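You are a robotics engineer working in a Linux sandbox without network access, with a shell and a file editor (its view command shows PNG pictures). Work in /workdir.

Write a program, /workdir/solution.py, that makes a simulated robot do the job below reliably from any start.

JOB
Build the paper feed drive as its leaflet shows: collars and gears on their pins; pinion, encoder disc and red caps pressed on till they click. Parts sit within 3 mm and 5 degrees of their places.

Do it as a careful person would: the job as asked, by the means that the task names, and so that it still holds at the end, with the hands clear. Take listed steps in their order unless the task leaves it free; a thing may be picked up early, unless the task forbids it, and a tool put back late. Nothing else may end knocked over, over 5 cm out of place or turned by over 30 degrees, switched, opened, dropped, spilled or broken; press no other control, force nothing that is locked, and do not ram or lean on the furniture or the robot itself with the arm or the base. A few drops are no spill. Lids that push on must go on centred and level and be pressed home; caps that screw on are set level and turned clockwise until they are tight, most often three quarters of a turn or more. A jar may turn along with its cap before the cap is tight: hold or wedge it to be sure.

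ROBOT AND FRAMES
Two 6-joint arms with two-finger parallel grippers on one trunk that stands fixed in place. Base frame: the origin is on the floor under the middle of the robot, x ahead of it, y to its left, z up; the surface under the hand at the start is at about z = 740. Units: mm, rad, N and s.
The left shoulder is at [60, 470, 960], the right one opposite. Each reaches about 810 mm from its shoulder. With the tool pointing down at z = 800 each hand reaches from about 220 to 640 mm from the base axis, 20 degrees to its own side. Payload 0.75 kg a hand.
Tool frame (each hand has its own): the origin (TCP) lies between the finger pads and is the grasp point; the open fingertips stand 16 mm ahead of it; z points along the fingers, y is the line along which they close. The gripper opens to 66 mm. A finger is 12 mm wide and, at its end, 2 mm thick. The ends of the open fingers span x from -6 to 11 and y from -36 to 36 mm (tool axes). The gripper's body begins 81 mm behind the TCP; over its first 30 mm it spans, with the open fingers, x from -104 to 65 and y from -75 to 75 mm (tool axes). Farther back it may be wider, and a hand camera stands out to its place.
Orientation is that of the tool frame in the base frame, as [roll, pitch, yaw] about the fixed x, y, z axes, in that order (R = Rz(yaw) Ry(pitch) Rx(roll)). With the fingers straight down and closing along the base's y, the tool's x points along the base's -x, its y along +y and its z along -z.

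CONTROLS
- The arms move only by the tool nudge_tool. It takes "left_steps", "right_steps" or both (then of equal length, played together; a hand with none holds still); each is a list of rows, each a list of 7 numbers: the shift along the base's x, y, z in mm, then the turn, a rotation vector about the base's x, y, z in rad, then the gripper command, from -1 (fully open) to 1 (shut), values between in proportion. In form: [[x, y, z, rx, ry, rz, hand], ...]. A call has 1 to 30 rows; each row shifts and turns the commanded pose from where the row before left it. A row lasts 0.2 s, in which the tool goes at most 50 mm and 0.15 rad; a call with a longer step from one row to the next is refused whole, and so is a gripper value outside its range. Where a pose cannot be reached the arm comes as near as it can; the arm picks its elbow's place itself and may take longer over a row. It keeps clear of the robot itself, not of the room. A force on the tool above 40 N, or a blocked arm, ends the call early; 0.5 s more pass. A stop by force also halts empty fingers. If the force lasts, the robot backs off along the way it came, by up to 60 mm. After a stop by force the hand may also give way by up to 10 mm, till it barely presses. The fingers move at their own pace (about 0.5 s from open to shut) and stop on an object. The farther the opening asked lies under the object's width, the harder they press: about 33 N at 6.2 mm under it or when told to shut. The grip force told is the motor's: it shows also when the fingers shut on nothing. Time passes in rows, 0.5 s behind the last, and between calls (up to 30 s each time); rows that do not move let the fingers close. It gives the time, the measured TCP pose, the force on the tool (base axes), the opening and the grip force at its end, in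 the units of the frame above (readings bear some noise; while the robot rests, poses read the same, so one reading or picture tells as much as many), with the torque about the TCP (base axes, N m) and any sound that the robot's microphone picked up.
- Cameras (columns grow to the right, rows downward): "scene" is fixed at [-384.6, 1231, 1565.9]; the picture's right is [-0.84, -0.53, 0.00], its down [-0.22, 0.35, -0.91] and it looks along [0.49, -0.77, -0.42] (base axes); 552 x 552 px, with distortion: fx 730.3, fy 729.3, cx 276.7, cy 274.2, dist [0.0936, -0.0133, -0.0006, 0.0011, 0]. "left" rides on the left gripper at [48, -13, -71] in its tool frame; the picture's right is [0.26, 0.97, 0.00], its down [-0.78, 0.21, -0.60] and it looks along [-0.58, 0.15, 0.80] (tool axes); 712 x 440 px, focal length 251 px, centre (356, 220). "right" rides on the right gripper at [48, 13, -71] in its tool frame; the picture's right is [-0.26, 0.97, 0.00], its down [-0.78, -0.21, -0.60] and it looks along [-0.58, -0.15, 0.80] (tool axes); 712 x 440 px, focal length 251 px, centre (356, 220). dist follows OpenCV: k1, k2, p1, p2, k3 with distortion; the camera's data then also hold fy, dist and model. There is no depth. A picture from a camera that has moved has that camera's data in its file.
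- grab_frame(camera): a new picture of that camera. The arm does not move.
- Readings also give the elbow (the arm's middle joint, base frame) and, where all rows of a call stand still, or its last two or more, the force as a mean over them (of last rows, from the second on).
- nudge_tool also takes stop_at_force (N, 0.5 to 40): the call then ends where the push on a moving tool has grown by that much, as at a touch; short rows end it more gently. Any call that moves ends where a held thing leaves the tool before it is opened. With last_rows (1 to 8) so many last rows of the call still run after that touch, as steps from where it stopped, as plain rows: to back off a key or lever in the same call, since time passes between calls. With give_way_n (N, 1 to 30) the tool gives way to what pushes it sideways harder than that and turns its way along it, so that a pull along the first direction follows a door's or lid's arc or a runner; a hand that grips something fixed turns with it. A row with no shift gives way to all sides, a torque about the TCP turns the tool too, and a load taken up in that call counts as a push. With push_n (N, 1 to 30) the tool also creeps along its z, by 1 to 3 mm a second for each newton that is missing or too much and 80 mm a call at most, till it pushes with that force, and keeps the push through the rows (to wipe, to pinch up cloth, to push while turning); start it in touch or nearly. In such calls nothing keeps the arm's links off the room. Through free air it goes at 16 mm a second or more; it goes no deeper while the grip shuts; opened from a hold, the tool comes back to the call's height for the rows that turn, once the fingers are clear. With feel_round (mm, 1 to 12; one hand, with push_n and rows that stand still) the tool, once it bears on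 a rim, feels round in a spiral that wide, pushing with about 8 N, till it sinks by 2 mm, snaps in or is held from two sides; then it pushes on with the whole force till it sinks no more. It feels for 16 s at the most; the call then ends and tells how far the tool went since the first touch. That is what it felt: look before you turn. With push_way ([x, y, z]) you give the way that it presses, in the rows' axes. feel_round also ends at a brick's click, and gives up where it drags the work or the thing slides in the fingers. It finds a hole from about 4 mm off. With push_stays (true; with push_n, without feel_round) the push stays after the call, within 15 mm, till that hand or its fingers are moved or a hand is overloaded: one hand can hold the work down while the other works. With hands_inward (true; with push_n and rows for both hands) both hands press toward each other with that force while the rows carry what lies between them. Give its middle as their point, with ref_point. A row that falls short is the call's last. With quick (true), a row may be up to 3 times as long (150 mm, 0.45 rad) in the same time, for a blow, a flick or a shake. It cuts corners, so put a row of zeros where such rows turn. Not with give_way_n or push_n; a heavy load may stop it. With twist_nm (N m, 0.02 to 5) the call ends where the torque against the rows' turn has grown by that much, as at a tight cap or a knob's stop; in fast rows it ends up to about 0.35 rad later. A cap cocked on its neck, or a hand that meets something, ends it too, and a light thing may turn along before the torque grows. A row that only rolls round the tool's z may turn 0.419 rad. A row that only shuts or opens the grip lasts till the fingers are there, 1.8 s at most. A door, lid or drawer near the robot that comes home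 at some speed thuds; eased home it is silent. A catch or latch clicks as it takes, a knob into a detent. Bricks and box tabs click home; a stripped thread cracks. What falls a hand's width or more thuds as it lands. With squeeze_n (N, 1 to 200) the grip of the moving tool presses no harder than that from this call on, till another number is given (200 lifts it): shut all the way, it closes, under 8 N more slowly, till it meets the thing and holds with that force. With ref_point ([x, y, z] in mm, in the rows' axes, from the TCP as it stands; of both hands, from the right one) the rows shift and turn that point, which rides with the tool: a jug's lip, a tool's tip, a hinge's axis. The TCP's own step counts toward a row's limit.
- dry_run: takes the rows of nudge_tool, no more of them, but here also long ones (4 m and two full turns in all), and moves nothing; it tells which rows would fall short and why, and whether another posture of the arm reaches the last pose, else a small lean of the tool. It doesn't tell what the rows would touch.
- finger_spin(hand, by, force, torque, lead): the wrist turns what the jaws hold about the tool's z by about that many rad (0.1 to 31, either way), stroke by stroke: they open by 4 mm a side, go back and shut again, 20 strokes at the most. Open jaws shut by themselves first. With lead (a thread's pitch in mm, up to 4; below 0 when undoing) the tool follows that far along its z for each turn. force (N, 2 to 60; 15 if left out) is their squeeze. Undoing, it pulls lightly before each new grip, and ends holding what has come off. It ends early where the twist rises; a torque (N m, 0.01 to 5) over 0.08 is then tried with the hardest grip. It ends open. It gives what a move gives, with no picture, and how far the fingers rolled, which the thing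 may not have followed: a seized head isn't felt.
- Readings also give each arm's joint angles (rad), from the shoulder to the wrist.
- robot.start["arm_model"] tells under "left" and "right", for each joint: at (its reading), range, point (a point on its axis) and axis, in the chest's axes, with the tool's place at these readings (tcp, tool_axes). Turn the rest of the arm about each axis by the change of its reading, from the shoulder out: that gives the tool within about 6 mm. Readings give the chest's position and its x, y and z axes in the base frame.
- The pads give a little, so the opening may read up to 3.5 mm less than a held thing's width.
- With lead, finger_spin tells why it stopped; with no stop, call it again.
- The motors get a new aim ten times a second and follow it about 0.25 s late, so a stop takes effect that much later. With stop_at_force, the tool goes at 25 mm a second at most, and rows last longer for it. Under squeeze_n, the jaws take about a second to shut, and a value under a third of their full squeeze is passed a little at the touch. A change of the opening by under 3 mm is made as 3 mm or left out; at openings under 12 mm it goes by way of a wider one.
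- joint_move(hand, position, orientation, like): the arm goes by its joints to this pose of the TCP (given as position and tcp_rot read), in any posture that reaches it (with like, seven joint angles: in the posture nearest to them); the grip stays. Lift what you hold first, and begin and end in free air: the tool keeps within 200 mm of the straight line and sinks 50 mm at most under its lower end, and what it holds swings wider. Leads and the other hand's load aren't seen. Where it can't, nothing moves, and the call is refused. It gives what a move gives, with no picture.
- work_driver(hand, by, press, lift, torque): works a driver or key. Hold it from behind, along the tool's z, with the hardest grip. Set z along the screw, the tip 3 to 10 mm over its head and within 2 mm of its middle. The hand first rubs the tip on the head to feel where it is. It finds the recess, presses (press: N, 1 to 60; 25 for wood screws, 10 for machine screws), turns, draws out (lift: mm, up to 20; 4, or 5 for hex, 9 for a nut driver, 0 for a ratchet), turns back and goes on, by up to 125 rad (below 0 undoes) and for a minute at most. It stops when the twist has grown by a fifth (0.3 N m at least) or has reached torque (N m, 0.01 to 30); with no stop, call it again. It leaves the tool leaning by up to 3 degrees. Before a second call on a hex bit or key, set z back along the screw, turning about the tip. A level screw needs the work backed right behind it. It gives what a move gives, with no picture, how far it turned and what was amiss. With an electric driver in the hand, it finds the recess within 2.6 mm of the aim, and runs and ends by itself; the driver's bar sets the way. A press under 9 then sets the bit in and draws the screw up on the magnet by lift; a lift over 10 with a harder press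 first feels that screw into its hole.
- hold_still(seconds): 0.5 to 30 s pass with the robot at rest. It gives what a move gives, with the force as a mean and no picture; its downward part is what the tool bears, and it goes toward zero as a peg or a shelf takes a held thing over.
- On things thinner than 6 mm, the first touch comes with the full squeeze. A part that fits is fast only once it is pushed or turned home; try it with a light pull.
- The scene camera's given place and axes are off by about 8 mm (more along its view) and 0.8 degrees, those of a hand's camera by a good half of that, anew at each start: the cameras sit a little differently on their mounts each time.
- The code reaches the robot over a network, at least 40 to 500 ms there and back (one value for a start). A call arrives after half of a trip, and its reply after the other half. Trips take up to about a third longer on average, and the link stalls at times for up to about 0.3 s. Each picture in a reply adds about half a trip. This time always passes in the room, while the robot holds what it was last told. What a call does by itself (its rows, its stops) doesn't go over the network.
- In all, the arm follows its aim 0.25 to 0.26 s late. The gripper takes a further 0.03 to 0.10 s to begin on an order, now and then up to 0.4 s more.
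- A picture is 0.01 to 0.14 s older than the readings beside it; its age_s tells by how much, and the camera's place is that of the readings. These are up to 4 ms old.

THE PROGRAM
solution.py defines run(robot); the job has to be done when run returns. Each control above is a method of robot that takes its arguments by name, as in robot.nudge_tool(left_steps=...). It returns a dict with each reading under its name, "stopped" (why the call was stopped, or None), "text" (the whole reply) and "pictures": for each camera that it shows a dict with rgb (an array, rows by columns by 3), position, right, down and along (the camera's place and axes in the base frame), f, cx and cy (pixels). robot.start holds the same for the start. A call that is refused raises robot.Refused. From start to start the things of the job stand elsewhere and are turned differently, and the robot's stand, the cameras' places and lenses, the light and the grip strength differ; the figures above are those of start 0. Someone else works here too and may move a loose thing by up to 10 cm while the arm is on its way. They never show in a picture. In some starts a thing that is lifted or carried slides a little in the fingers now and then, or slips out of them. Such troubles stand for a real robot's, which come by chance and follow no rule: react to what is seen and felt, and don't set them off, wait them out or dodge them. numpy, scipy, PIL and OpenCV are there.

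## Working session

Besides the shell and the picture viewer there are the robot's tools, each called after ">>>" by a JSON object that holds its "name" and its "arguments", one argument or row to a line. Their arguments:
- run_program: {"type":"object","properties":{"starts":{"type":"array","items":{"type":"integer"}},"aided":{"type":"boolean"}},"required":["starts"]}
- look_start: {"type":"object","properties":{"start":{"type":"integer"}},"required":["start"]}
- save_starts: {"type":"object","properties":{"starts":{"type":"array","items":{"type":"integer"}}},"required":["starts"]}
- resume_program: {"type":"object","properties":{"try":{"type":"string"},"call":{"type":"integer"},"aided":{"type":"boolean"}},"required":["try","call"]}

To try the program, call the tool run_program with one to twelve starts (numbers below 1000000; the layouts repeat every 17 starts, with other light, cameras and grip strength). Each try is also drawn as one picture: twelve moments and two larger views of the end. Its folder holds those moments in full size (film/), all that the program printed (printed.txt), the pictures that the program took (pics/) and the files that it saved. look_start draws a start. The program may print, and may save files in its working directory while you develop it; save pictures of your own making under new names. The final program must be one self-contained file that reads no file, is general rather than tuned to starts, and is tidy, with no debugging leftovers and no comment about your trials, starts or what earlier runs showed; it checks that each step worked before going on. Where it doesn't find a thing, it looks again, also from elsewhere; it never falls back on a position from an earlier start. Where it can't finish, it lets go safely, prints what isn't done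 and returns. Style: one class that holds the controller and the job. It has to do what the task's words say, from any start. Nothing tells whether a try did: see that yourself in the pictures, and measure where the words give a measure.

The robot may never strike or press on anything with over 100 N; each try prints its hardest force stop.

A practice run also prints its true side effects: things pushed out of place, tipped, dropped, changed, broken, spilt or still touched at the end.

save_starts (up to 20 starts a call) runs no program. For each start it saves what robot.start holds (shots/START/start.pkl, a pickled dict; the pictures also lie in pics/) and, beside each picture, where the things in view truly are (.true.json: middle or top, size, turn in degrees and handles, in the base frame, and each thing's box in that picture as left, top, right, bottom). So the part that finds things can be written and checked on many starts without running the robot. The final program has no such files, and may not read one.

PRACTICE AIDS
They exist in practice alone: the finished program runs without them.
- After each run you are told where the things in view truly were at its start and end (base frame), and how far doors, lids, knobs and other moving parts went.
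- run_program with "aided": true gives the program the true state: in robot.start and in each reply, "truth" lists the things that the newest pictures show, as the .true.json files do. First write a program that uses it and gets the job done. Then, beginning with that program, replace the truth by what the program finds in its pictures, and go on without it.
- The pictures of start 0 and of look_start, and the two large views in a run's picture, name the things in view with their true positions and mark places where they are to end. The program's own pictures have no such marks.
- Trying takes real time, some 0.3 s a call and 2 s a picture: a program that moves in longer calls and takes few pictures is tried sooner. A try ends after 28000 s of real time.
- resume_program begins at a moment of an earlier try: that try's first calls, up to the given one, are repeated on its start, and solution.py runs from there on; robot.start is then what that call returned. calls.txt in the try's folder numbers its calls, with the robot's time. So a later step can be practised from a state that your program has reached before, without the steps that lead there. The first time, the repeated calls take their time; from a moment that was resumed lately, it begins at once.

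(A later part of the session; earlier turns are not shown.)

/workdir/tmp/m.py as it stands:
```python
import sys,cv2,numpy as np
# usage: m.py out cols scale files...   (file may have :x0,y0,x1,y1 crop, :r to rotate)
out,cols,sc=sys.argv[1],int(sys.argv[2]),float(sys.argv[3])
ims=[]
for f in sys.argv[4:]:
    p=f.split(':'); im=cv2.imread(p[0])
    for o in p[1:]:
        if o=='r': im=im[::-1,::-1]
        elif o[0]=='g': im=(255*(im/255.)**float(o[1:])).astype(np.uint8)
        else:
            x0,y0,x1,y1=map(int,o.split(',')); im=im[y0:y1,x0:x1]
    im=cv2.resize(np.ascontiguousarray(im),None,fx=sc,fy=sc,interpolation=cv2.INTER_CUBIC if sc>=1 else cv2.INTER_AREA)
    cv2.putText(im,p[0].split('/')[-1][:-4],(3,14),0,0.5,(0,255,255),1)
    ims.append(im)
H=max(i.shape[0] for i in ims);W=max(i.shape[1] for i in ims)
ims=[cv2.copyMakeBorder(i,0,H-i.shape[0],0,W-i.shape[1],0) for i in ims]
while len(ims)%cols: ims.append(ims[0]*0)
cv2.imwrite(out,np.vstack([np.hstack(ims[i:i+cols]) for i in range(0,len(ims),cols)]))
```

View /workdir/tmp/a.png

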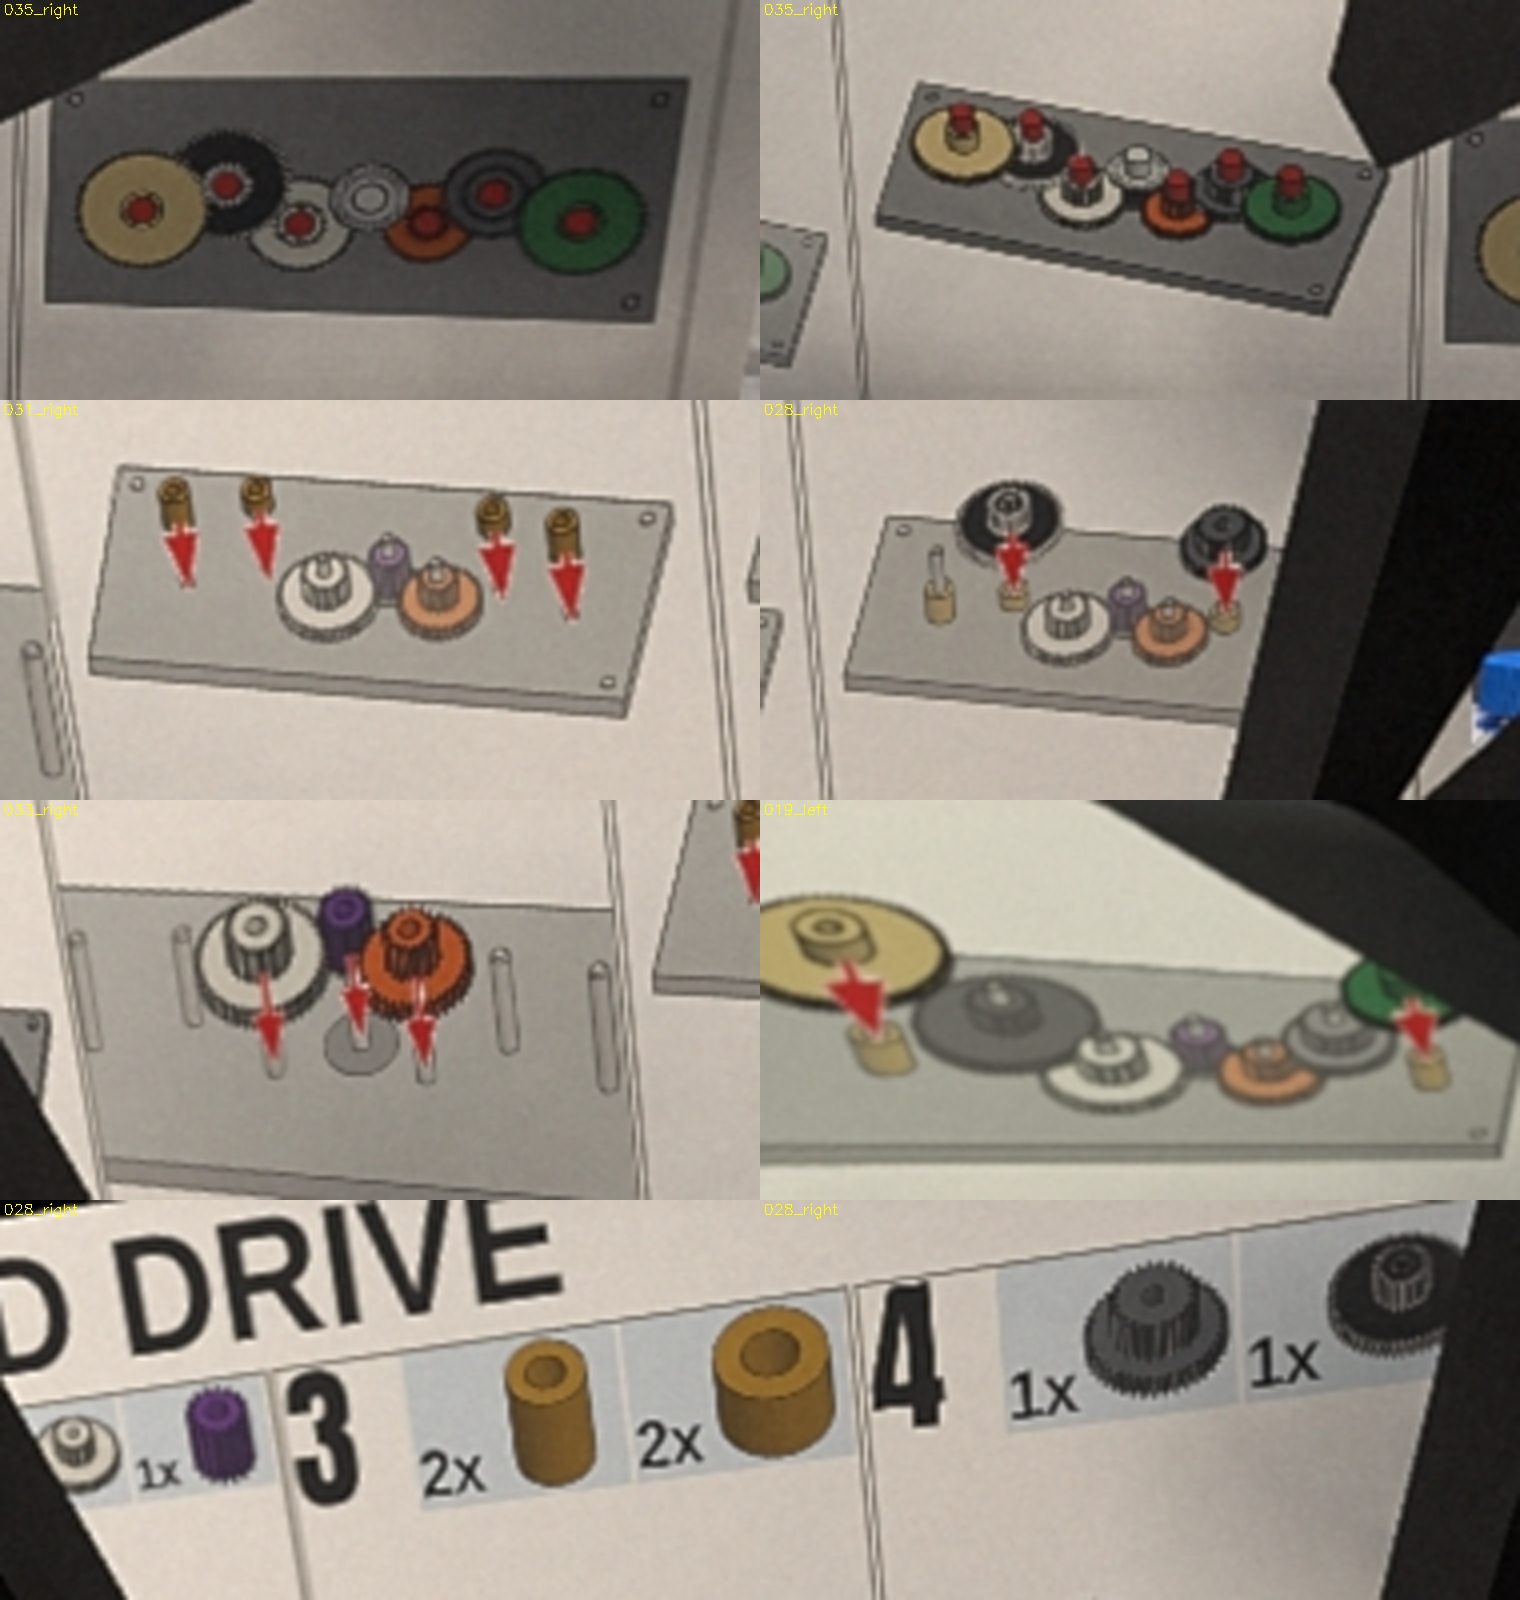

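```bash
cd /workdir
cat > lib.py <<'E'
import numpy as np, pickle, time
from scipy.spatial.transform import Rotation as Rot
np.set_printoptions(precision=2,suppress=True,linewidth=170)
def rpy(r): return Rot.from_euler('xyz', r).as_matrix()
def rv(w): return Rot.from_rotvec(w).as_matrix()
def logR(R): return Rot.from_matrix(R).as_rotvec()
def Rx(a): c,s=np.cos(a),np.sin(a); return np.array([[1,0,0],[0,c,-s],[0,s,c]])
def Ry(a): c,s=np.cos(a),np.sin(a); return np.array([[c,0,s],[0,1,0],[-s,0,c]])
def Rz(a): c,s=np.cos(a),np.sin(a); return np.array([[c,-s,0],[s,c,0],[0,0,1]])
SIDE={'left':1,'right':-1}
HAND=199.7
T0=np.array([[0,0,1.],[0,1,0],[-1,0,0]])
def toolR(az,tilt,flip=False):
    R=Rz(az)@Ry(-tilt)@np.diag([-1.,1,-1])
    return R@Rz(np.pi) if flip else R
def fk(h,q,jac=False):
    s=SIDE[h]; sh=np.array([60,470.*s,960])
    R1=Rz(-s*q[0]); R2=R1@Ry(q[1]); el=sh+R2@[60,0,300]
    R3=R2@Ry(q[2]-np.pi/2); wr=el+R3@[300,0,0]
    R4=R3@Rx(-s*q[3]); R5=R4@Ry(q[4]); R6=R5@Rx(-s*q[5])
    p=wr+R6@[HAND,0,0]; R=R6@T0
    if not jac: return p,R
    ax=np.array([[0,0,-s],R1[:,1],R1[:,1],-s*R3[:,0],R4[:,1],-s*R5[:,0]]); at=np.array([sh,sh,el,wr,wr,wr])
    return p,R,np.vstack([np.cross(ax,p-at).T,ax.T])
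def ik(h,p,R,near=None):
    s=SIDE[h]; w=np.asarray(p)-HAND*R[:,2]-[60,470.*s,960]
    q1=-s*np.arctan2(w[1],w[0]); r=np.hypot(w[0],w[1]); d=np.hypot(r,w[2]); L=np.hypot(60,300)
    c=(d*d-L*L-9e4)/(2*L*300)
    if abs(c)>1: return None
    b=np.arccos(c); e=np.arctan2(w[2],r)+np.arctan2(300*np.sin(b),L+300*np.cos(b))
    o=np.arctan2(60,300); q2=np.pi/2-e-o; q3=b+o
    M=(Rz(-s*q1)@Ry(q2+q3-np.pi/2)).T@R@T0.T
    q5=np.arccos(np.clip(M[0,0],-1,1)); a=np.arctan2(M[1,0],-M[2,0]); c=np.arctan2(M[0,1],M[0,2])
    return np.array([q1,q2,q3,-s*a,q5,-s*c])
def q6(rep,h): return np.array(rep[h+'_joint angles'])[[0,1,3,4,5,6]]
def pose(rep,h): return np.array(rep[h+'_position']),rpy(rep[h+'_tcp_rot'])
class C:
    def __init__(s, robot):
        s.r=robot; s.last=robot.start; s.log=[]; s.moves=[]
        s.cmd={h:pose(s.last,h) for h in SIDE}
        s.g={'left':-1,'right':-1}
    def path(s,h,poses,g=None,**k):
        if g is not None: s.g[h]=g
        rows=[]; p0,R0=s.cmd[h]
        for p,R in poses:
            rows.append([float(x) for x in (*(p-p0),*logR(R@R0.T),s.g[h])]); p0,R0=p,R
        for i in range(0,len(rows),30): s.last=s.r.nudge_tool(**{h+'_steps':rows[i:i+30]},**k)
        s.cmd[h]=(p0,R0); s.moves.append((h,s.cmd[h],{a:b for a,b in s.last.items() if a!='truth'}))
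        if s.last['stopped']: print('STOP',s.last['stopped'])
    def move(s,h,p,R,g=None,still=0,**k):
        p0,R0=s.cmd[h]; d=np.array(p)-p0; w=logR(R@R0.T)
        n=int(max(1,np.ceil(np.linalg.norm(d)/30),np.ceil(np.linalg.norm(w)/0.12)))
        s.path(h,[(p0+d*min(i,n)/n,rv(w*min(i,n)/n)@R0) for i in range(1,n+1+still)],g,**k)
    def moveq(s,h,q,g=None,still=0,**k):
        q0=ik(h,*s.cmd[h]); 
        n=1
        while True:
            P=[fk(h,q0+(q-q0)*i/n) for i in range(n+1)]
            if all(np.linalg.norm(a[0]-b[0])<32 and np.linalg.norm(logR(a[1]@b[1].T))<0.13 for a,b in zip(P,P[1:])): break
            n+=1
        s.path(h,P[1:]+P[-1:]*still,g,**k)
    def pic(s,c):
        r=s.r.grab_frame(camera=c); s.log.append((c,{a:b for a,b in s.last.items() if a not in('truth','pictures')},r)); return r
    def save(s): pickle.dump((s.log,s.moves),open('log.pkl','wb'))
E
python3 - <<'E'
from lib import *
L=pickle.load(open('runs/003_start0/log.pkl','rb'))
for c,last,r in L[::3]:
    for h in SIDE:
        p,R=pose(last,h); q=q6(last,h); p2,R2=fk(h,q)
        print(h,p2-p,np.degrees(logR(R2@R.T)),(ik(h,p,R)-q)*1000)
    if c!='scene':
        P=r['pictures'][c]; p,R=pose(last,c)
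        print('  cam',R.T@(P['position']-p),(R.T@np.array([P['right'],P['down'],P['along']]).T).T.round(4).tolist(),P['age_s'])
E
cat > solution.py <<'E'
import sys; sys.path.insert(0,'/workdir')
from lib import *
def run(robot):
    c=C(robot); h='left'
    c.move('right',[330,-400,1000],toolR(0,0))
    c.move(h,[400,150,930],toolR(-0.5,0.3))
    q=ik(h,np.array([480,80,880]),toolR(-0.5,0.4,True)); print(q)
    c.moveq(h,q); print(c.last['text']); c.pic(h); c.pic('scene')
    q=ik(h,np.array([520,10,850]),toolR(-0.5,0.5,True)); print(q)
    c.moveq(h,q); c.pic(h); c.pic('scene')
    for j in range(6):
        step=[0.004,0.006,0.006,0.01,0.01,0.01][j]
        for k in list(range(-1,-9,-1))+list(range(-7,9))+list(range(7,-1,-1)):
            qq=q.copy(); qq[j]+=k*step
            c.moveq(h,qq,still=1)
            if abs(k)==8 or k==0: c.pic(h)
    c.move(h,[420,100,930],toolR(-0.5,0.4,True))
    c.save()
E
```

```text
left [ 0.06 -0.63  0.33] [-0.12  0.02  0.02] [-0.07 -0.77  2.49 -1.65 -0.33 -0.2 ]
right [ 0.26 -0.13 -0.52] [-0.16  0.22 -0.04] [ 0.45 -3.54  2.26  0.49 -3.44 -0.15]
  cam [ 46.18 -12.72 -71.18] [[0.256, 0.9667, 0.0018], [-0.7756, 0.2066, -0.5963], [-0.5769, 0.1512, 0.8027]] 0.017
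left [ 0.4   0.32 -0.29] [ 0.1   0.08 -0.05] [ 1.   -1.68  2.73 -1.6  -2.64  3.52]
right [ 0.6   0.17 -0.33] [-0.1   0.   -0.04] [-0.4  -2.61  1.88  1.5  -0.27 -0.94]
  cam [ 46.31 -11.8  -71.26] [[0.2541, 0.9672, 0.0011], [-0.7757, 0.2045, -0.597], [-0.5776, 0.1509, 0.8023]] 0.043
left [ 0.07 -0.25  0.03] [-0.01 -0.   -0.04] [-0.12 -0.58  1.19 -0.64 -0.26  1.14]
right [ 0.7   0.17 -0.33] [ 0.01  0.01 -0.04] [ 0.75 -2.22  1.44 -0.2   0.8   0.08]
left [0.56 0.11 0.37] [0.03 0.02 0.  ] [ 0.83 -1.52  4.4  -1.16 -3.36  2.07]
right [ 0.18 -0.14 -0.14] [ 0.01  0.01 -0.04] [ 0.75 -0.24 -0.2  -0.2   0.46  0.08]
  cam [ 46.58 -11.51 -71.66] [[0.2551, 0.967, 0.0001], [-0.7767, 0.205, -0.5957], [-0.576, 0.1519, 0.8033]] 0.049
left [ 0.26 -0.18  0.25] [0.09 0.04 0.03] [-0.14 -2.05  5.26  0.87 -4.85 -0.77]
right [ 0.18 -0.04 -0.04] [ 0.01  0.01 -0.04] [ 0.5  -0.43  0.35 -0.21  0.1  -0.17]
left [ 0.56 -0.17 -0.07] [-0.01  0.03 -0.11] [ 0.73 -1.95  2.64 -0.39 -0.98  2.81]
right [ 0.22  0.82 -0.23] [-0.03 -0.03  0.06] [-1.02 -2.46  3.44  0.53 -0.89  0.17]
  cam [ 48.18  13.55 -71.49] [[-0.2553, 0.9669, 0.0001], [-0.7737, -0.2042, -0.5997], [-0.5797, -0.1532, 0.8004]] 0.035
left [ 0.46 -0.4  -0.11] [-0.05 -0.02 -0.11] [ 0.16 -1.6   1.96 -0.4   0.35  2.25]
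right [ 0.14 -0.07 -0.08] [-0.04  0.09 -0.  ] [ 0.44 -1.23  2.61 -1.54 -2.71  1.68]
  cam [ 47.97  13.62 -72.12] [[-0.2569, 0.9665, 0.0005], [-0.7761, -0.2059, -0.5959], [-0.5758, -0.1535, 0.803]] 0.032
```

>>> {"name": "run_program", "arguments": {
  "starts": [0]
}}

```text
start 0: the program ran to its end; ended at 239 s after 225 calls; force stops 0; side effects: none; picture: runs/004_start0/film.png
truly, at the start (base frame, mm): white gear middle [391.0, -246.0, 755.0], turned 90.0 degrees; black gear middle [466.0, -196.0, 755.0], turned 8.0 degrees; short collar middle [476.0, 147.0, 750.0], turned 32.0 degrees; cream gear middle [550.0, 160.0, 755.0], turned -90.0 degrees; tall collar middle [565.0, 290.0, 749.0], turned -122.0 degrees; orange gear middle [401.0, -157.0, 755.0], turned -95.0 degrees; grey gear middle [562.0, 235.0, 755.0], turned -90.0 degrees; short collar middle [407.0, 251.0, 750.0], turned -25.0 degrees; green gear middle [534.0, -292.0, 755.0], turned -18.0 degrees; tall collar middle [441.0, 178.0, 755.0], turned -19.0 degrees; motor pinion middle [511.0, 240.0, 755.0], turned 9.0 degrees; encoder disc middle [432.0, 100.0, 753.0], turned -83.0 degrees; retaining cap middle [542.0, -221.0, 752.0], turned 164.0 degrees; retaining cap middle [423.0, 216.0, 752.0], turned -16.0 degrees; retaining cap middle [467.0, 227.0, 752.0], turned -155.0 degrees; retaining cap middle [406.0, 164.0, 752.0], turned 38.0 degrees
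truly, at the end (base frame, mm): white gear middle [391.0, -246.0, 755.0], turned 90.0 degrees; black gear middle [466.0, -196.0, 755.0], turned 8.0 degrees; short collar middle [476.0, 147.0, 750.0], turned 32.0 degrees; cream gear middle [550.0, 160.0, 755.0], turned -90.0 degrees; tall collar middle [565.0, 290.0, 749.0], turned -122.0 degrees; orange gear middle [401.0, -157.0, 755.0], turned -95.0 degrees; grey gear middle [562.0, 235.0, 755.0], turned -90.0 degrees; short collar middle [407.0, 251.0, 750.0], turned -25.0 degrees; green gear middle [534.0, -292.0, 755.0], turned -18.0 degrees; tall collar middle [441.0, 178.0, 755.0], turned -19.0 degrees; motor pinion middle [511.0, 240.0, 755.0], turned 9.0 degrees; encoder disc middle [432.0, 100.0, 753.0], turned -83.0 degrees; retaining cap middle [542.0, -221.0, 752.0], turned 164.0 degrees; retaining cap middle [423.0, 216.0, 752.0], turned -16.0 degrees; retaining cap middle [467.0, 227.0, 752.0], turned -155.0 degrees; retaining cap middle [406.0, 164.0, 752.0], turned 38.0 degrees
[ 0.79  0.6   1.35 -0.15  0.82 -2.77]
time: 9.1
left_position: [477.4, 83.9, 879.8]
left_tcp_rot: [-3.119, -0.361, -0.489]
left_force: [-9.6, 9.4, 1.0]
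left_moment: [0.08, 0.2, 0.1]
left_grip_width: 66.1
left_grip_force: 0.1
left_joint angles: [0.792, 0.611, 0.0, 1.318, -0.168, 0.88, -2.749]
left_elbow: [215.0, 313.1, 1171.9]
right_position: [329.4, -399.3, 999.3]
right_tcp_rot: [-3.141, -0.007, 3.138]
right_force: [7.7, 1.7, 1.6]
right_moment: [-0.02, 0.2, -0.06]
right_grip_width: 66.1
right_grip_force: 0.0
right_joint angles: [0.255, -0.237, 0.0, 2.032, 0.003, 1.354, 0.257]
right_elbow: [48.1, -473.1, 1266.0]
left joints allow a turn about the tool's z of: [0.175, -5.76]
chest position: [0.0, -0.1, 959.9]
chest axes: [[1.0, 0.0, 0.0], [0.0, 1.0, 0.0], [0.0, 0.0, 1.0]]
[ 0.83  0.88  0.95 -0.21  0.84 -2.7 ]
```

```bash
cd /workdir; cat > tmp/an1.py <<'E'
import sys; sys.path.insert(0,'/workdir')
from lib import *
import lib
L,M=pickle.load(open('runs/004_start0/log.pkl','rb'))
for s in (0,1,2,3):
    d=pickle.load(open(f'shots/{s}/start.pkl','rb'))
    for c in SIDE:
        P=d['pictures'][c]; p,R=pose(d,c); print(s,c,R.T@(P['position']-p),(R.T@np.array([P['right'],P['down'],P['along']]).T).T.round(3).tolist())
    m=d['arm_model']['left']; pt=np.array(m['point']); print(np.linalg.norm(pt[3]-pt[1]),np.linalg.norm(pt[5]-pt[3]),np.linalg.norm(pt[5]-m['tcp']))
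for c,last,r in L[::4]:
    if c!='scene':
        P=r['pictures'][c]; p,R=pose(last,c)
        print('  cam',R.T@(P['position']-p))
h='left'
rows=[]
for hh,cmd,rep in M[4:-1]:
    p,R=pose(rep,h); qc=ik(h,*cmd); qm=ik(h,p,R); _,_,J=fk(h,qm,True); J=J.copy(); J[:3]/=1000
    tau=J.T@np.r_[rep[h+'_force'],rep[h+'_moment']]
    rows.append(np.r_[qc,qm,q6(rep,h),tau])
rows=np.array(rows); np.save('tmp/rows.npy',rows)
print('ik-q',(rows[:,6:12]-rows[:,12:18]).mean(0)*1000,(rows[:,6:12]-rows[:,12:18]).std(0)*1000)
for j in range(6):
    r=rows[j*32:j*32+32]; q0=rows[31,j]
    print(j,'cmd',((r[:,j]-q0)*1000).round().astype(int).tolist()); print('  mea',((r[:,12+j]-q0)*1000).round().astype(int).tolist()); print('  tau',r[:,18+j].round(2).tolist())
    e=rows[:,j]-rows[:,12+j]; print('  fit',np.polyfit(e,rows[:,18+j],1))
E
python3 tmp/an1.py;  P=runs/004_start0/pics; ls $P | head -20; python3 tmp/m.py tmp/a.png 2 1 $P/004_left.png $P/007_left.png $P/005_scene.png:g0.6 $P/008_scene.png:g0.6
```

```text
0 left [ 46.87 -12.14 -71.78] [[0.256, 0.967, 0.001], [-0.776, 0.206, -0.596], [-0.577, 0.152, 0.803]]
0 right [ 49.11  13.2  -71.2 ] [[-0.258, 0.966, 0.001], [-0.776, -0.206, -0.596], [-0.576, -0.155, 0.803]]
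305.8320290617057 300.0090165311703 199.73254617112354
1 left [ 47.3  -11.86 -71.93] [[0.258, 0.966, 0.0], [-0.775, 0.207, -0.597], [-0.577, 0.153, 0.802]]
1 right [ 48.95  12.8  -71.54] [[-0.255, 0.967, 0.001], [-0.776, -0.204, -0.597], [-0.577, -0.153, 0.803]]
305.836328777338 299.98023268208857 199.8228715637927
2 left [ 47.04 -13.31 -71.84] [[0.257, 0.966, 0.001], [-0.776, 0.207, -0.596], [-0.576, 0.152, 0.803]]
2 right [ 48.41  13.32 -71.17] [[-0.257, 0.967, 0.0], [-0.776, -0.206, -0.596], [-0.576, -0.153, 0.803]]
305.8448299383202 299.9653646673229 199.73036824679417
3 left [ 46.27 -12.4  -71.98] [[0.255, 0.967, -0.002], [-0.777, 0.204, -0.595], [-0.575, 0.154, 0.804]]
3 right [ 48.85  13.45 -71.52] [[-0.256, 0.967, -0.001], [-0.776, -0.207, -0.595], [-0.576, -0.152, 0.803]]
305.8414621989635 299.97209870252937 199.7242849530322
  cam [ 49.37 -13.56 -71.82]
  cam [ 49.62 -13.89 -71.33]
  cam [ 49.38 -14.15 -72.08]
  cam [ 49.47 -14.07 -71.39]
  cam [ 49.25 -14.32 -71.36]
  cam [ 49.4  -14.16 -71.22]
  cam [ 49.26 -13.94 -71.53]
ik-q [-0.53 -1.45  1.39  0.16  0.6   0.69] [0.66 0.94 1.66 1.16 1.62 1.27]
0 cmd [-4, -8, -12, -16, -20, -24, -28, -32, -28, -24, -20, -16, -12, -8, -4, 0, 4, 8, 12, 16, 20, 24, 28, 32, 28, 24, 20, 16, 12, 8, 4, 0]
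  mea [4, -1, -7, -10, -14, -17, -22, -28, -26, -22, -17, -15, -8, -5, 0, 4, 4, 9, 14, 19, 19, 28, 32, 33, 33, 32, 26, 19, 18, 14, 14, 7]
  tau [-0.16, 0.11, -0.54, -0.45, -0.33, 0.54, -0.23, -0.7, -0.56, -0.02, -0.15, -0.43, 0.17, -1.12, -0.7, 0.18, 0.13, -0.62, -0.38, -0.23, -0.01, -0.3, -0.24, 0.28, -0.15, 0.63, 0.08, 0.09, 0.32, 0.09, -0.88, -0.45]
  fit [-68.44  -0.34]
1 cmd [-6, -12, -18, -24, -30, -36, -42, -48, -42, -36, -30, -24, -18, -12, -6, 0, 6, 12, 18, 24, 30, 36, 42, 48, 42, 36, 30, 24, 18, 12, 6, 0]
  mea [25, 25, 25, 25, 21, 14, 12, 5, 4, 4, 4, 4, 4, 9, 11, 14, 23, 28, 33, 39, 44, 51, 56, 61, 61, 63, 61, 61, 61, 59, 56, 49]
  tau [-1.39, 0.28, 2.89, 0.5, 1.8, -0.36, 3.85, 2.67, 2.23, 2.42, -0.28, 1.26, -2.51, 1.15, -2.93, -2.63, -0.76, -0.65, -1.22, -0.74, -0.8, -0.95, 0.02, 1.42, 1.13, -0.82, 2.3, -0.34, 0.62, -0.1, 2.36, 0.16]
  fit [-70.32  -1.97]
2 cmd [-6, -12, -18, -24, -30, -36, -42, -48, -42, -36, -30, -24, -18, -12, -6, 0, 6, 12, 18, 24, 30, 36, 42, 48, 42, 36, 30, 24, 18, 12, 6, 0]
  mea [-46, -59, -62, -66, -74, -81, -81, -94, -90, -83, -73, -66, -62, -48, -46, -41, -39, -36, -22, -19, -15, -10, -1, 6, 2, -6, -6, -19, -24, -29, -29, -45]
  tau [1.3, -2.13, 1.82, 2.14, 2.0, 2.01, 0.46, 3.12, -4.27, -3.28, -1.46, -4.77, -4.25, -2.02, -1.53, -1.8, -2.02, -3.71, 0.51, -2.5, -3.23, -3.23, -3.6, -2.36, 0.37, -0.44, 2.71, -3.39, -3.43, -1.49, -0.48, -1.12]
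  fit [-76.5    2.97]
3 cmd [-10, -20, -30, -40, -50, -60, -70, -80, -70, -60, -50, -40, -30, -20, -10, 0, 10, 20, 30, 40, 50, 60, 70, 80, 70, 60, 50, 40, 30, 20, 10, 0]
  mea [-18, -27, -39, -46, -55, -67, -74, -85, -79, -76, -62, -50, -50, -31, -31, -17, -1, 4, 13, 29, 37, 41, 55, 64, 57, 57, 46, 36, 24, 11, 1, -4]
  tau [0.1, 0.23, 0.06, 0.15, 0.12, -0.13, -0.03, 0.13, -0.12, -0.13, -0.1, -0.19, -0.27, -0.29, -0.17, -0.3, -0.19, -0.19, -0.18, 0.11, -0.03, -0.12, -0.13, 0.04, 0.01, 0.26, 0.12, 0.1, 0.14, 0.0, 0.17, 0.22]
  fit [-8.74  0.1 ]
4 cmd [-10, -20, -30, -40, -50, -60, -70, -80, -70, -60, -50, -40, -30, -20, -10, 0, 10, 20, 30, 40, 50, 60, 70, 80, 70, 60, 50, 40, 30, 20, 10, 0]
  mea [59, 45, 45, 33, 13, 1, -6, -7, -11, 3, 17, 13, 27, 34, 43, 48, 80, 73, 92, 94, 113, 115, 122, 143, 141, 125, 116, 108, 95, 82, 75, 61]
  tau [0.82, -0.42, 1.07, 1.48, -0.31, -1.92, -2.13, 0.51, 0.88, 1.29, 1.16, -0.58, -1.51, -1.89, -1.19, -2.44, 2.58, -1.94, 1.58, -1.6, 2.23, -1.46, -1.69, 2.69, 2.57, -0.62, -0.43, -1.01, -0.8, -2.06, -0.28, -1.11]
  fit [-159.4   -10.22]
5 cmd [-10, -20, -30, -40, -50, -60, -70, -80, -70, -60, -50, -40, -30, -20, -10, 0, 10, 20, 30, 40, 50, 60, 70, 80, 70, 60, 50, 40, 30, 20, 10, 0]
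  mea [-4, -11, -27, -35, -42, -55, -62, -74, -63, -53, -44, -41, -34, -11, -6, 1, 12, 19, 27, 40, 48, 54, 78, 78, 78, 68, 54, 48, 36, 24, 19, 8]
  tau [0.0, -0.04, -0.01, 0.02, -0.01, -0.01, -0.0, 0.01, 0.06, 0.02, -0.02, -0.07, -0.05, 0.09, 0.03, -0.05, -0.07, -0.04, -0.05, -0.04, -0.11, -0.06, -0.05, -0.04, -0.03, 0.02, 0.04, -0.04, -0.02, 0.07, -0.01, 0.03]
  fit [-1.51 -0.  ]
000_left.json
000_left.png
000_right.json
000_right.png
000_scene.json
000_scene.png
005_left.json
005_left.png
006_scene.json
006_scene.png
008_left.json
008_left.png
009_scene.json
009_scene.png
019_left.json
019_left.png
030_left.json
030_left.png
040_left.json
040_left.png[ WARN:0@0.011] global loadsave.cpp:275 findDecoder imread_('runs/004_start0/pics/004_left.png'): can't open/read file: check file path/integrity
Traceback (most recent call last):
  File "/workdir/tmp/m.py", line 12, in <module>
    im=cv2.resize(np.ascontiguousarray(im),None,fx=sc,fy=sc,interpolation=cv2.INTER_CUBIC if sc>=1 else cv2.INTER_AREA)
cv2.error: OpenCV(4.12.0) :-1: error: (-5:Bad argument) in function 'resize'
> Overload resolution failed:
>  - src data type = object is not supported
>  - Expected Ptr<cv::UMat> for argument 'src'
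```

```bash
cd /workdir; cat > tmp/an2.py <<'E'
import sys; sys.path.insert(0,'/workdir')
from lib import *
L,M=pickle.load(open('runs/004_start0/log.pkl','rb'))
h='left'
for i,(hh,cmd,rep) in enumerate(M):
    if i<4 or (i-4)//32 in (4,) and i%2==0 or i%16==3:
        p,R=pose(rep,hh); print(i,rep['time'],p-cmd[0],logR(R@cmd[1].T)*1000,rep[hh+'_force'],rep[hh+'_moment'],((q6(rep,hh)-ik(hh,*cmd))*1000).round())
print(M[50][2]['text'])
E
python3 tmp/an2.py;  P=runs/004_start0/pics; python3 tmp/m.py tmp/a.png 2 1 $P/005_left.png $P/008_left.png $P/006_scene.png:g0.6 $P/009_scene.png:g0.6
```

```text
0 1.7 [0.4 0.9 0.1] [-0.57  9.   -5.59] [10.2, 3.0, 2.7] [0.08, 0.22, 0.02] [ 1.  8. -9.  3.  9.  3.]
1 3.4 [-2.5  0.9 -4.9] [ 3.46 27.7   3.41] [9.5, -10.3, -0.8] [0.02, 0.17, 0.06] [ -4.  12.  -4.  23.  15. -13.]
2 9.1 [-2.6  3.9 -0.2] [36.97 24.37 19.39] [-9.6, 9.4, 1.0] [0.08, 0.2, 0.1] [  5.  11. -27. -16.  63.  23.]
3 11.2 [-4.8  3.1 -1.2] [35.42 19.38 10.42] [-12.2, 13.2, 0.1] [-0.25, -0.08, -0.09] [  7.   7. -19. -11.  52.   8.]
19 30.3 [-1.3  2.4 -3.6] [36.39 21.13 10.4 ] [3.5, -4.0, 2.4] [0.22, 0.1, 0.05] [  4.  25. -45.  -8.  62.   3.]
35 49.1 [-3.5  2.  -5. ] [42.73 23.33 10.65] [-10.6, 11.8, -0.5] [-0.11, -0.22, -0.08] [  7.  25. -43. -11.  66.   5.]
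51 67.8 [-1.6 -0.4  3.2] [24.78  9.21  5.22] [1.3, -2.3, 4.0] [0.25, 0.08, -0.01] [  6.  14. -43. -10.  55.   1.]
67 86.7 [ -3.7   3.2 -18.9] [54.11 30.68  8.69] [16.9, -19.8, -5.1] [0.17, 0.15, 0.04] [  6.  49. -45. -13.  59.   6.]
83 105.4 [ -4.    2.2 -14.8] [45.38 29.84  9.1 ] [8.8, -9.4, -4.7] [-0.15, -0.16, -0.04] [  6.  40. -41.  -8.  55.   6.]
99 124.3 [ -3.6   2.4 -10.4] [46.18 29.37  7.56] [4.3, -4.9, -0.9] [0.16, 0.14, 0.08] [  6.  33. -45.  -6.  66.  -1.]
115 143.1 [-2.4  3.2 -9.7] [43.29 20.77 13.6 ] [7.1, -6.0, -0.8] [0.07, -0.01, 0.01] [  6.  32. -38. -17.  55.  12.]
131 162.0 [-2.8  1.8 -7.2] [38.82 25.5  10.35] [-4.8, 5.8, -1.9] [-0.21, 0.0, 0.02] [  6.  30. -45.  -4.  62.   3.]
132 163.5 [-3.48  2.9  -7.68] [43.93 30.72  9.5 ] [-2.1, 2.5, 0.8] [0.15, 0.25, 0.09] [  6.  30. -45.  -6.  69.   3.]
134 165.8 [-3.82  3.69 -7.88] [47.99 32.04 11.43] [-2.6, 3.5, -0.3] [0.14, 0.21, 0.07] [  6.  30. -46.  -6.  75.   3.]
136 168.0 [-2.12  2.26 -6.85] [42.69 23.65 10.52] [1.8, -2.3, 0.6] [0.24, 0.13, 0.03] [  6.  30. -46. -11.  63.   3.]
138 170.3 [-2.19  2.41 -7.39] [41.33 22.27 12.34] [8.4, -10.5, 0.1] [0.13, 0.24, 0.06] [  6.  30. -45. -13.  64.   6.]
140 172.9 [-2.39  2.61 -8.49] [38.87 23.68 15.7 ] [-3.5, 4.4, -1.1] [-0.11, -0.2, -0.05] [  6.  30. -41. -13.  59.  12.]
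142 175.1 [-3.52  3.26 -8.75] [44.53 30.66 12.43] [-3.8, 4.2, -0.9] [0.1, 0.01, -0.02] [  6.  30. -41. -10.  67.   6.]
144 177.4 [-2.32  1.79 -7.58] [38.59 22.37  9.66] [5.3, -6.5, -0.1] [0.06, -0.09, 0.0] [  6.  30. -41. -11.  57.   5.]
146 179.6 [-2.38  1.2  -7.18] [35.59 19.3   6.72] [4.2, -3.9, -1.0] [-0.14, -0.23, -0.03] [  6.  28. -41.  -8.  53.   3.]
147 180.8 [-1.4  1.  -6.9] [34.01 16.67  5.46] [8.5, -9.3, -0.6] [-0.24, -0.03, -0.03] [  6.  28. -39. -11.  48.   3.]
148 182.2 [-2.31  2.49 -5.34] [43.58 25.11 12.26] [-9.8, 10.9, -1.5] [-0.13, -0.17, -0.06] [  6.  28. -50. -10.  70.   5.]
150 184.5 [-3.3   2.57 -6.98] [41.07 26.34  8.13] [-5.8, 7.0, -1.6] [-0.1, -0.22, -0.04] [  6.  28. -41.  -6.  62.   3.]
152 186.7 [-2.77  3.22 -6.89] [41.52 23.72 10.09] [-8.7, 9.6, -0.9] [-0.12, -0.21, -0.08] [  6.  28. -41. -11.  63.   6.]
154 189.0 [-1.8   1.36 -6.17] [33.86 17.54  7.5 ] [6.6, -5.9, -1.6] [-0.1, -0.16, -0.02] [  6.  28. -41. -11.  52.   5.]
156 191.6 [-3.    4.16 -6.47] [48.66 25.4  11.37] [-8.3, 10.4, -1.8] [-0.09, 0.03, -0.01] [  6.  28. -43. -13.  71.   5.]
158 193.8 [-2.47  3.52 -6.19] [45.5  21.55 12.19] [2.3, -2.7, 0.6] [0.13, 0.26, 0.05] [  6.  28. -45. -15.  66.   6.]
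160 196.1 [-2.1   2.87 -5.58] [42.56 19.85 12.38] [4.4, -3.5, 0.8] [0.12, 0.24, 0.09] [  6.  28. -46. -15.  65.   8.]
162 198.3 [-2.31  2.99 -6.54] [44.96 22.06 12.65] [1.7, -2.3, -0.2] [0.11, 0.23, 0.03] [  6.  28. -43. -15.  65.   8.]
163 199.5 [-2.8  1.8 -6.5] [37.87 23.71  8.37] [4.4, -3.9, -0.7] [-0.17, 0.01, 0.01] [  6.  28. -43.  -8.  61.   3.]
179 218.2 [-2.5  2.2 -6.6] [41.32 20.6   5.69] [4.6, -4.8, 0.5] [0.25, 0.09, 0.04] [  6.  28. -43. -11.  59.   1.]
195 237.1 [-2.6  2.2 -5.5] [38.77 25.58 14.35] [-3.5, 4.2, 0.1] [0.09, 0.05, 0.06] [  6.  28. -46.  -8.  66.   8.]
time: 66.7
left_position: [519.2, 9.0, 857.7]
left_tcp_rot: [-3.123, -0.485, -0.503]
left_force: [2.2, -1.9, 4.5]
left_moment: [0.23, 0.18, 0.05]
left_grip_width: 66.1
left_grip_force: 0.1
left_joint angles: [0.84, 0.894, 0.0, 0.904, -0.222, 0.901, -2.702]
left_elbow: [240.8, 267.9, 1102.1]
right_position: [328.9, -400.1, 1000.3]
right_tcp_rot: [3.14, -0.002, 3.136]
right_force: [0.6, 0.0, 0.6]
right_moment: [0.03, 0.04, -0.01]
right_grip_width: 66.1
right_grip_force: 0.1
right_joint angles: [0.253, -0.244, 0.0, 2.035, 0.002, 1.353, 0.257]
right_elbow: [46.1, -474.0, 1265.0]
left joints allow a turn about the tool's z of: [0.349, -5.76]
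chest position: [0.0, -0.1, 959.9]
chest axes: [[1.0, 0.0, 0.0], [0.0, 1.0, 0.0], [0.0, 0.0, 1.0]]
```

View /workdir/tmp/a.png

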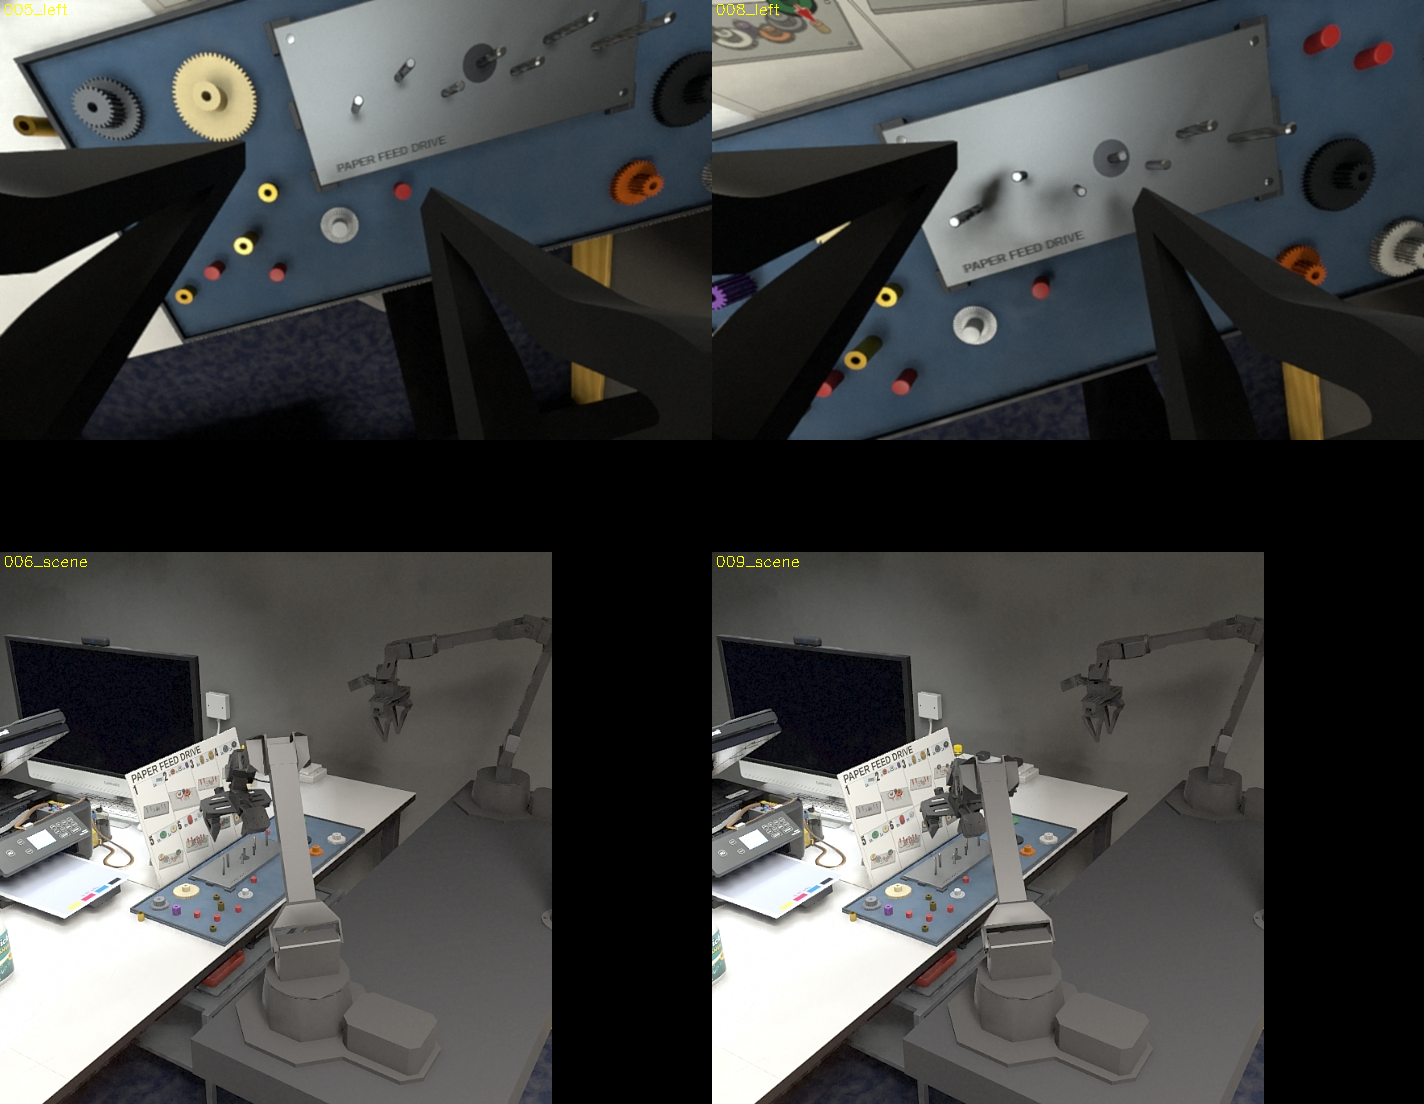

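```bash
cd /workdir
cat > tmp/ba.py <<'E'
import sys; sys.path.insert(0,'/workdir')
from lib import *
import json,cv2
from scipy.optimize import least_squares
K={'black':(466,-196,764),'orange':(401,-157,764),'enc':(432,100,760),'sc':(476,147,755),'tc':(441,178,764),'c1':(406,164,758),'c2':(542,-221,758),'c3':(561,-185,758),'white':(391,-246,764),'cream':(550,160,764),'grey':(562,235,764),'c4':(423,216,758),'sc2':(407,251,755),'green':(534,-292,764),'pinion':(511,240,764)}
def rot(d): return {k:(711-u,439-v) for k,(u,v) in d.items()}
O={'004_start0/pics/008_left':dict(black=(651,176),orange=(607,276),enc=(260,331),sc=(175,297),tc=(143,360),c1=(189,387),c2=(670,51),c3=(617,36),white=(705,250),
   FL=(171,124),FR=(545,25),NR=(567,195),NL=(235,288),r1=(190,140),r2=(543,41),r3=(557,181),p0=(243,221),p1=(308,176),p2=(369,190),p3=(410,156),p4=(455,165),p5=(503,127),p6=(579,129),disc=(400,158)),
 '004_start0/pics/005_left':dict(orange=(652,183),enc=(338,228),sc=(267,193),tc=(243,245),c1=(277,274),c4=(211,273),sc2=(184,297),cream=(206,96),grey=(93,107),
   FL=(274,26),NL=(320,185),r1=(291,39),r3=(623,92),p0=(359,102),p1=(410,64),p2=(459,87),p3=(502,52),p4=(539,64),p5=(592,19),p6=(669,19),disc=(480,63),mFL=(19,57),mNL=(184,340)),
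 '003_start0/pics/004_left':rot(dict(cream=(193,288),sc=(158,401),grey=(99,278),pinion=(23,337),FL=(271,270),NL=(232,411),NR=(614,386),r3=(597,376),p0=(313,289),p1=(362,285),p2=(408,313),p3=(440,299),p4=(475,312),disc=(432,319),mFL=(86,253),c3=(616,302))),
 '003_start0/pics/026_right':rot(dict(c3=(483,280),c2=(541,297),green=(655,297),black=(586,408),FR=(432,269),NR=(477,405),NL=(48,407),r2=(422,276),r3=(455,389),p6=(408,290),p5=(355,287),p4=(318,312),p3=(287,300),p2=(240,318),disc=(293,323),mFR=(625,249))),
 '003_start0/pics/023_right':rot(dict(c3=(333,194),c2=(366,200),green=(424,194),black=(367,257),orange=(345,337),white=(450,319),FR=(305,192),NR=(313,273),r2=(298,198),r3=(304,264),mFR=(430,158),mNR=(553,331),p6=(268,212))),
 '003_start0/pics/002_left':rot(dict(cream=(315,173),sc=(304,231),tc=(257,251),enc=(336,282),c1=(256,292),c4=(212,262),sc2=(170,271),FL=(366,167),NL=(342,244),p0=(396,185),p1=(433,187),p2=(465,214),mNL=(108,319))),
}
cams=[]
for k in O:
    j=json.load(open(f'runs/{k}.json')); cams.append(np.r_[logR(np.array([j['right'],j['down'],j['along']])),j['position']])
names=sorted({n for o in O.values() for n in o if n not in K})
def res(x):
    r=[];P=dict(zip(names,x[6*len(O):].reshape(-1,3))); P.update(K)
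    for i,o in enumerate(O.values()):
        R=rv(x[6*i:6*i+3]);c=x[6*i+3:6*i+6]
        for n,u in o.items():
            q=R@(np.array(P[n])-c); r+=list(250.8*q[:2]/q[2]+[355.5,219.5]-u)
    for n in names:
        if n[0]=='m': r.append(0.5*(P[n][2]-749))
    return np.array(r)
x=np.r_[np.concatenate(cams),np.tile([520,0,755.],len(names))]
s=least_squares(res,x); s=least_squares(res,s.x,loss='soft_l1'); x=s.x
print(np.sqrt(np.mean(s.fun**2)))
for n,p in zip(names,x[6*len(O):].reshape(-1,3)): print(n,p)
for i,k in enumerate(O): print(k,x[6*i+3:6*i+6]-cams[i][3:],np.degrees(logR(rv(x[6*i:6*i+3]).T@rv(cams[i][:3]))))
pickle.dump({k:x[6*i:6*i+6] for i,k in enumerate(O)},open('tmp/ba.pkl','wb'))
E
python3 tmp/ba.py; P=runs/004_start0/pics; Q=runs/003_start0/pics; python3 tmp/m.py tmp/a.png 2 4 $P/008_left.png:150,100,340,230:g0.7 $P/008_left.png:430,10,620,210:g0.7 $Q/037_right.png:r:230,240,420,370:g0.7 $Q/037_right.png:r:440,260,630,439:g0.7 $Q/026_right.png:r:390,235,640,439:g0.7 $Q/004_left.png:r:140,240,390,439:g0.7
```

```text
3.7792507513026665
FL [582.16 104.58 753.72]
FR [ 582.52 -147.93  747.17]
NL [469.45 105.52 755.73]
NR [ 470.47 -143.13  755.93]
disc [524.48 -30.17 756.89]
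mFL [606.6  278.07 749.04]
mFR [ 606.42 -340.44  748.98]
mNL [358.96 278.52 748.96]
mNR [ 358.86 -340.25  749.  ]
p0 [516.58  64.38 800.63]
p1 [529.61  29.17 790.8 ]
p2 [511.78  -2.01 781.07]
p3 [524.26 -30.39 781.57]
p4 [512.56 -53.74 781.59]
p5 [526.23 -79.04 790.43]
p6 [ 514.51 -112.77  799.66]
r1 [569.98  94.69 758.32]
r2 [ 571.12 -138.73  754.06]
r3 [ 478.25 -135.88  756.54]
004_start0/pics/008_left [-3.79 -4.08 -8.98] [ 1.28  0.35 -0.82]
004_start0/pics/005_left [-3.68 -5.56 -8.48] [ 1.34  0.67 -1.04]
003_start0/pics/004_left [ 6.89  7.87 -4.75] [ 1.22  0.53 -1.14]
003_start0/pics/026_right [12.08  3.84 -6.06] [-1.73 -0.25 -1.57]
003_start0/pics/023_right [ 8.58 -0.88 -8.42] [-2.48 -0.72 -1.35]
003_start0/pics/002_left [ 0.92 12.01 -5.21] [-0.07  0.5  -1.58]
```

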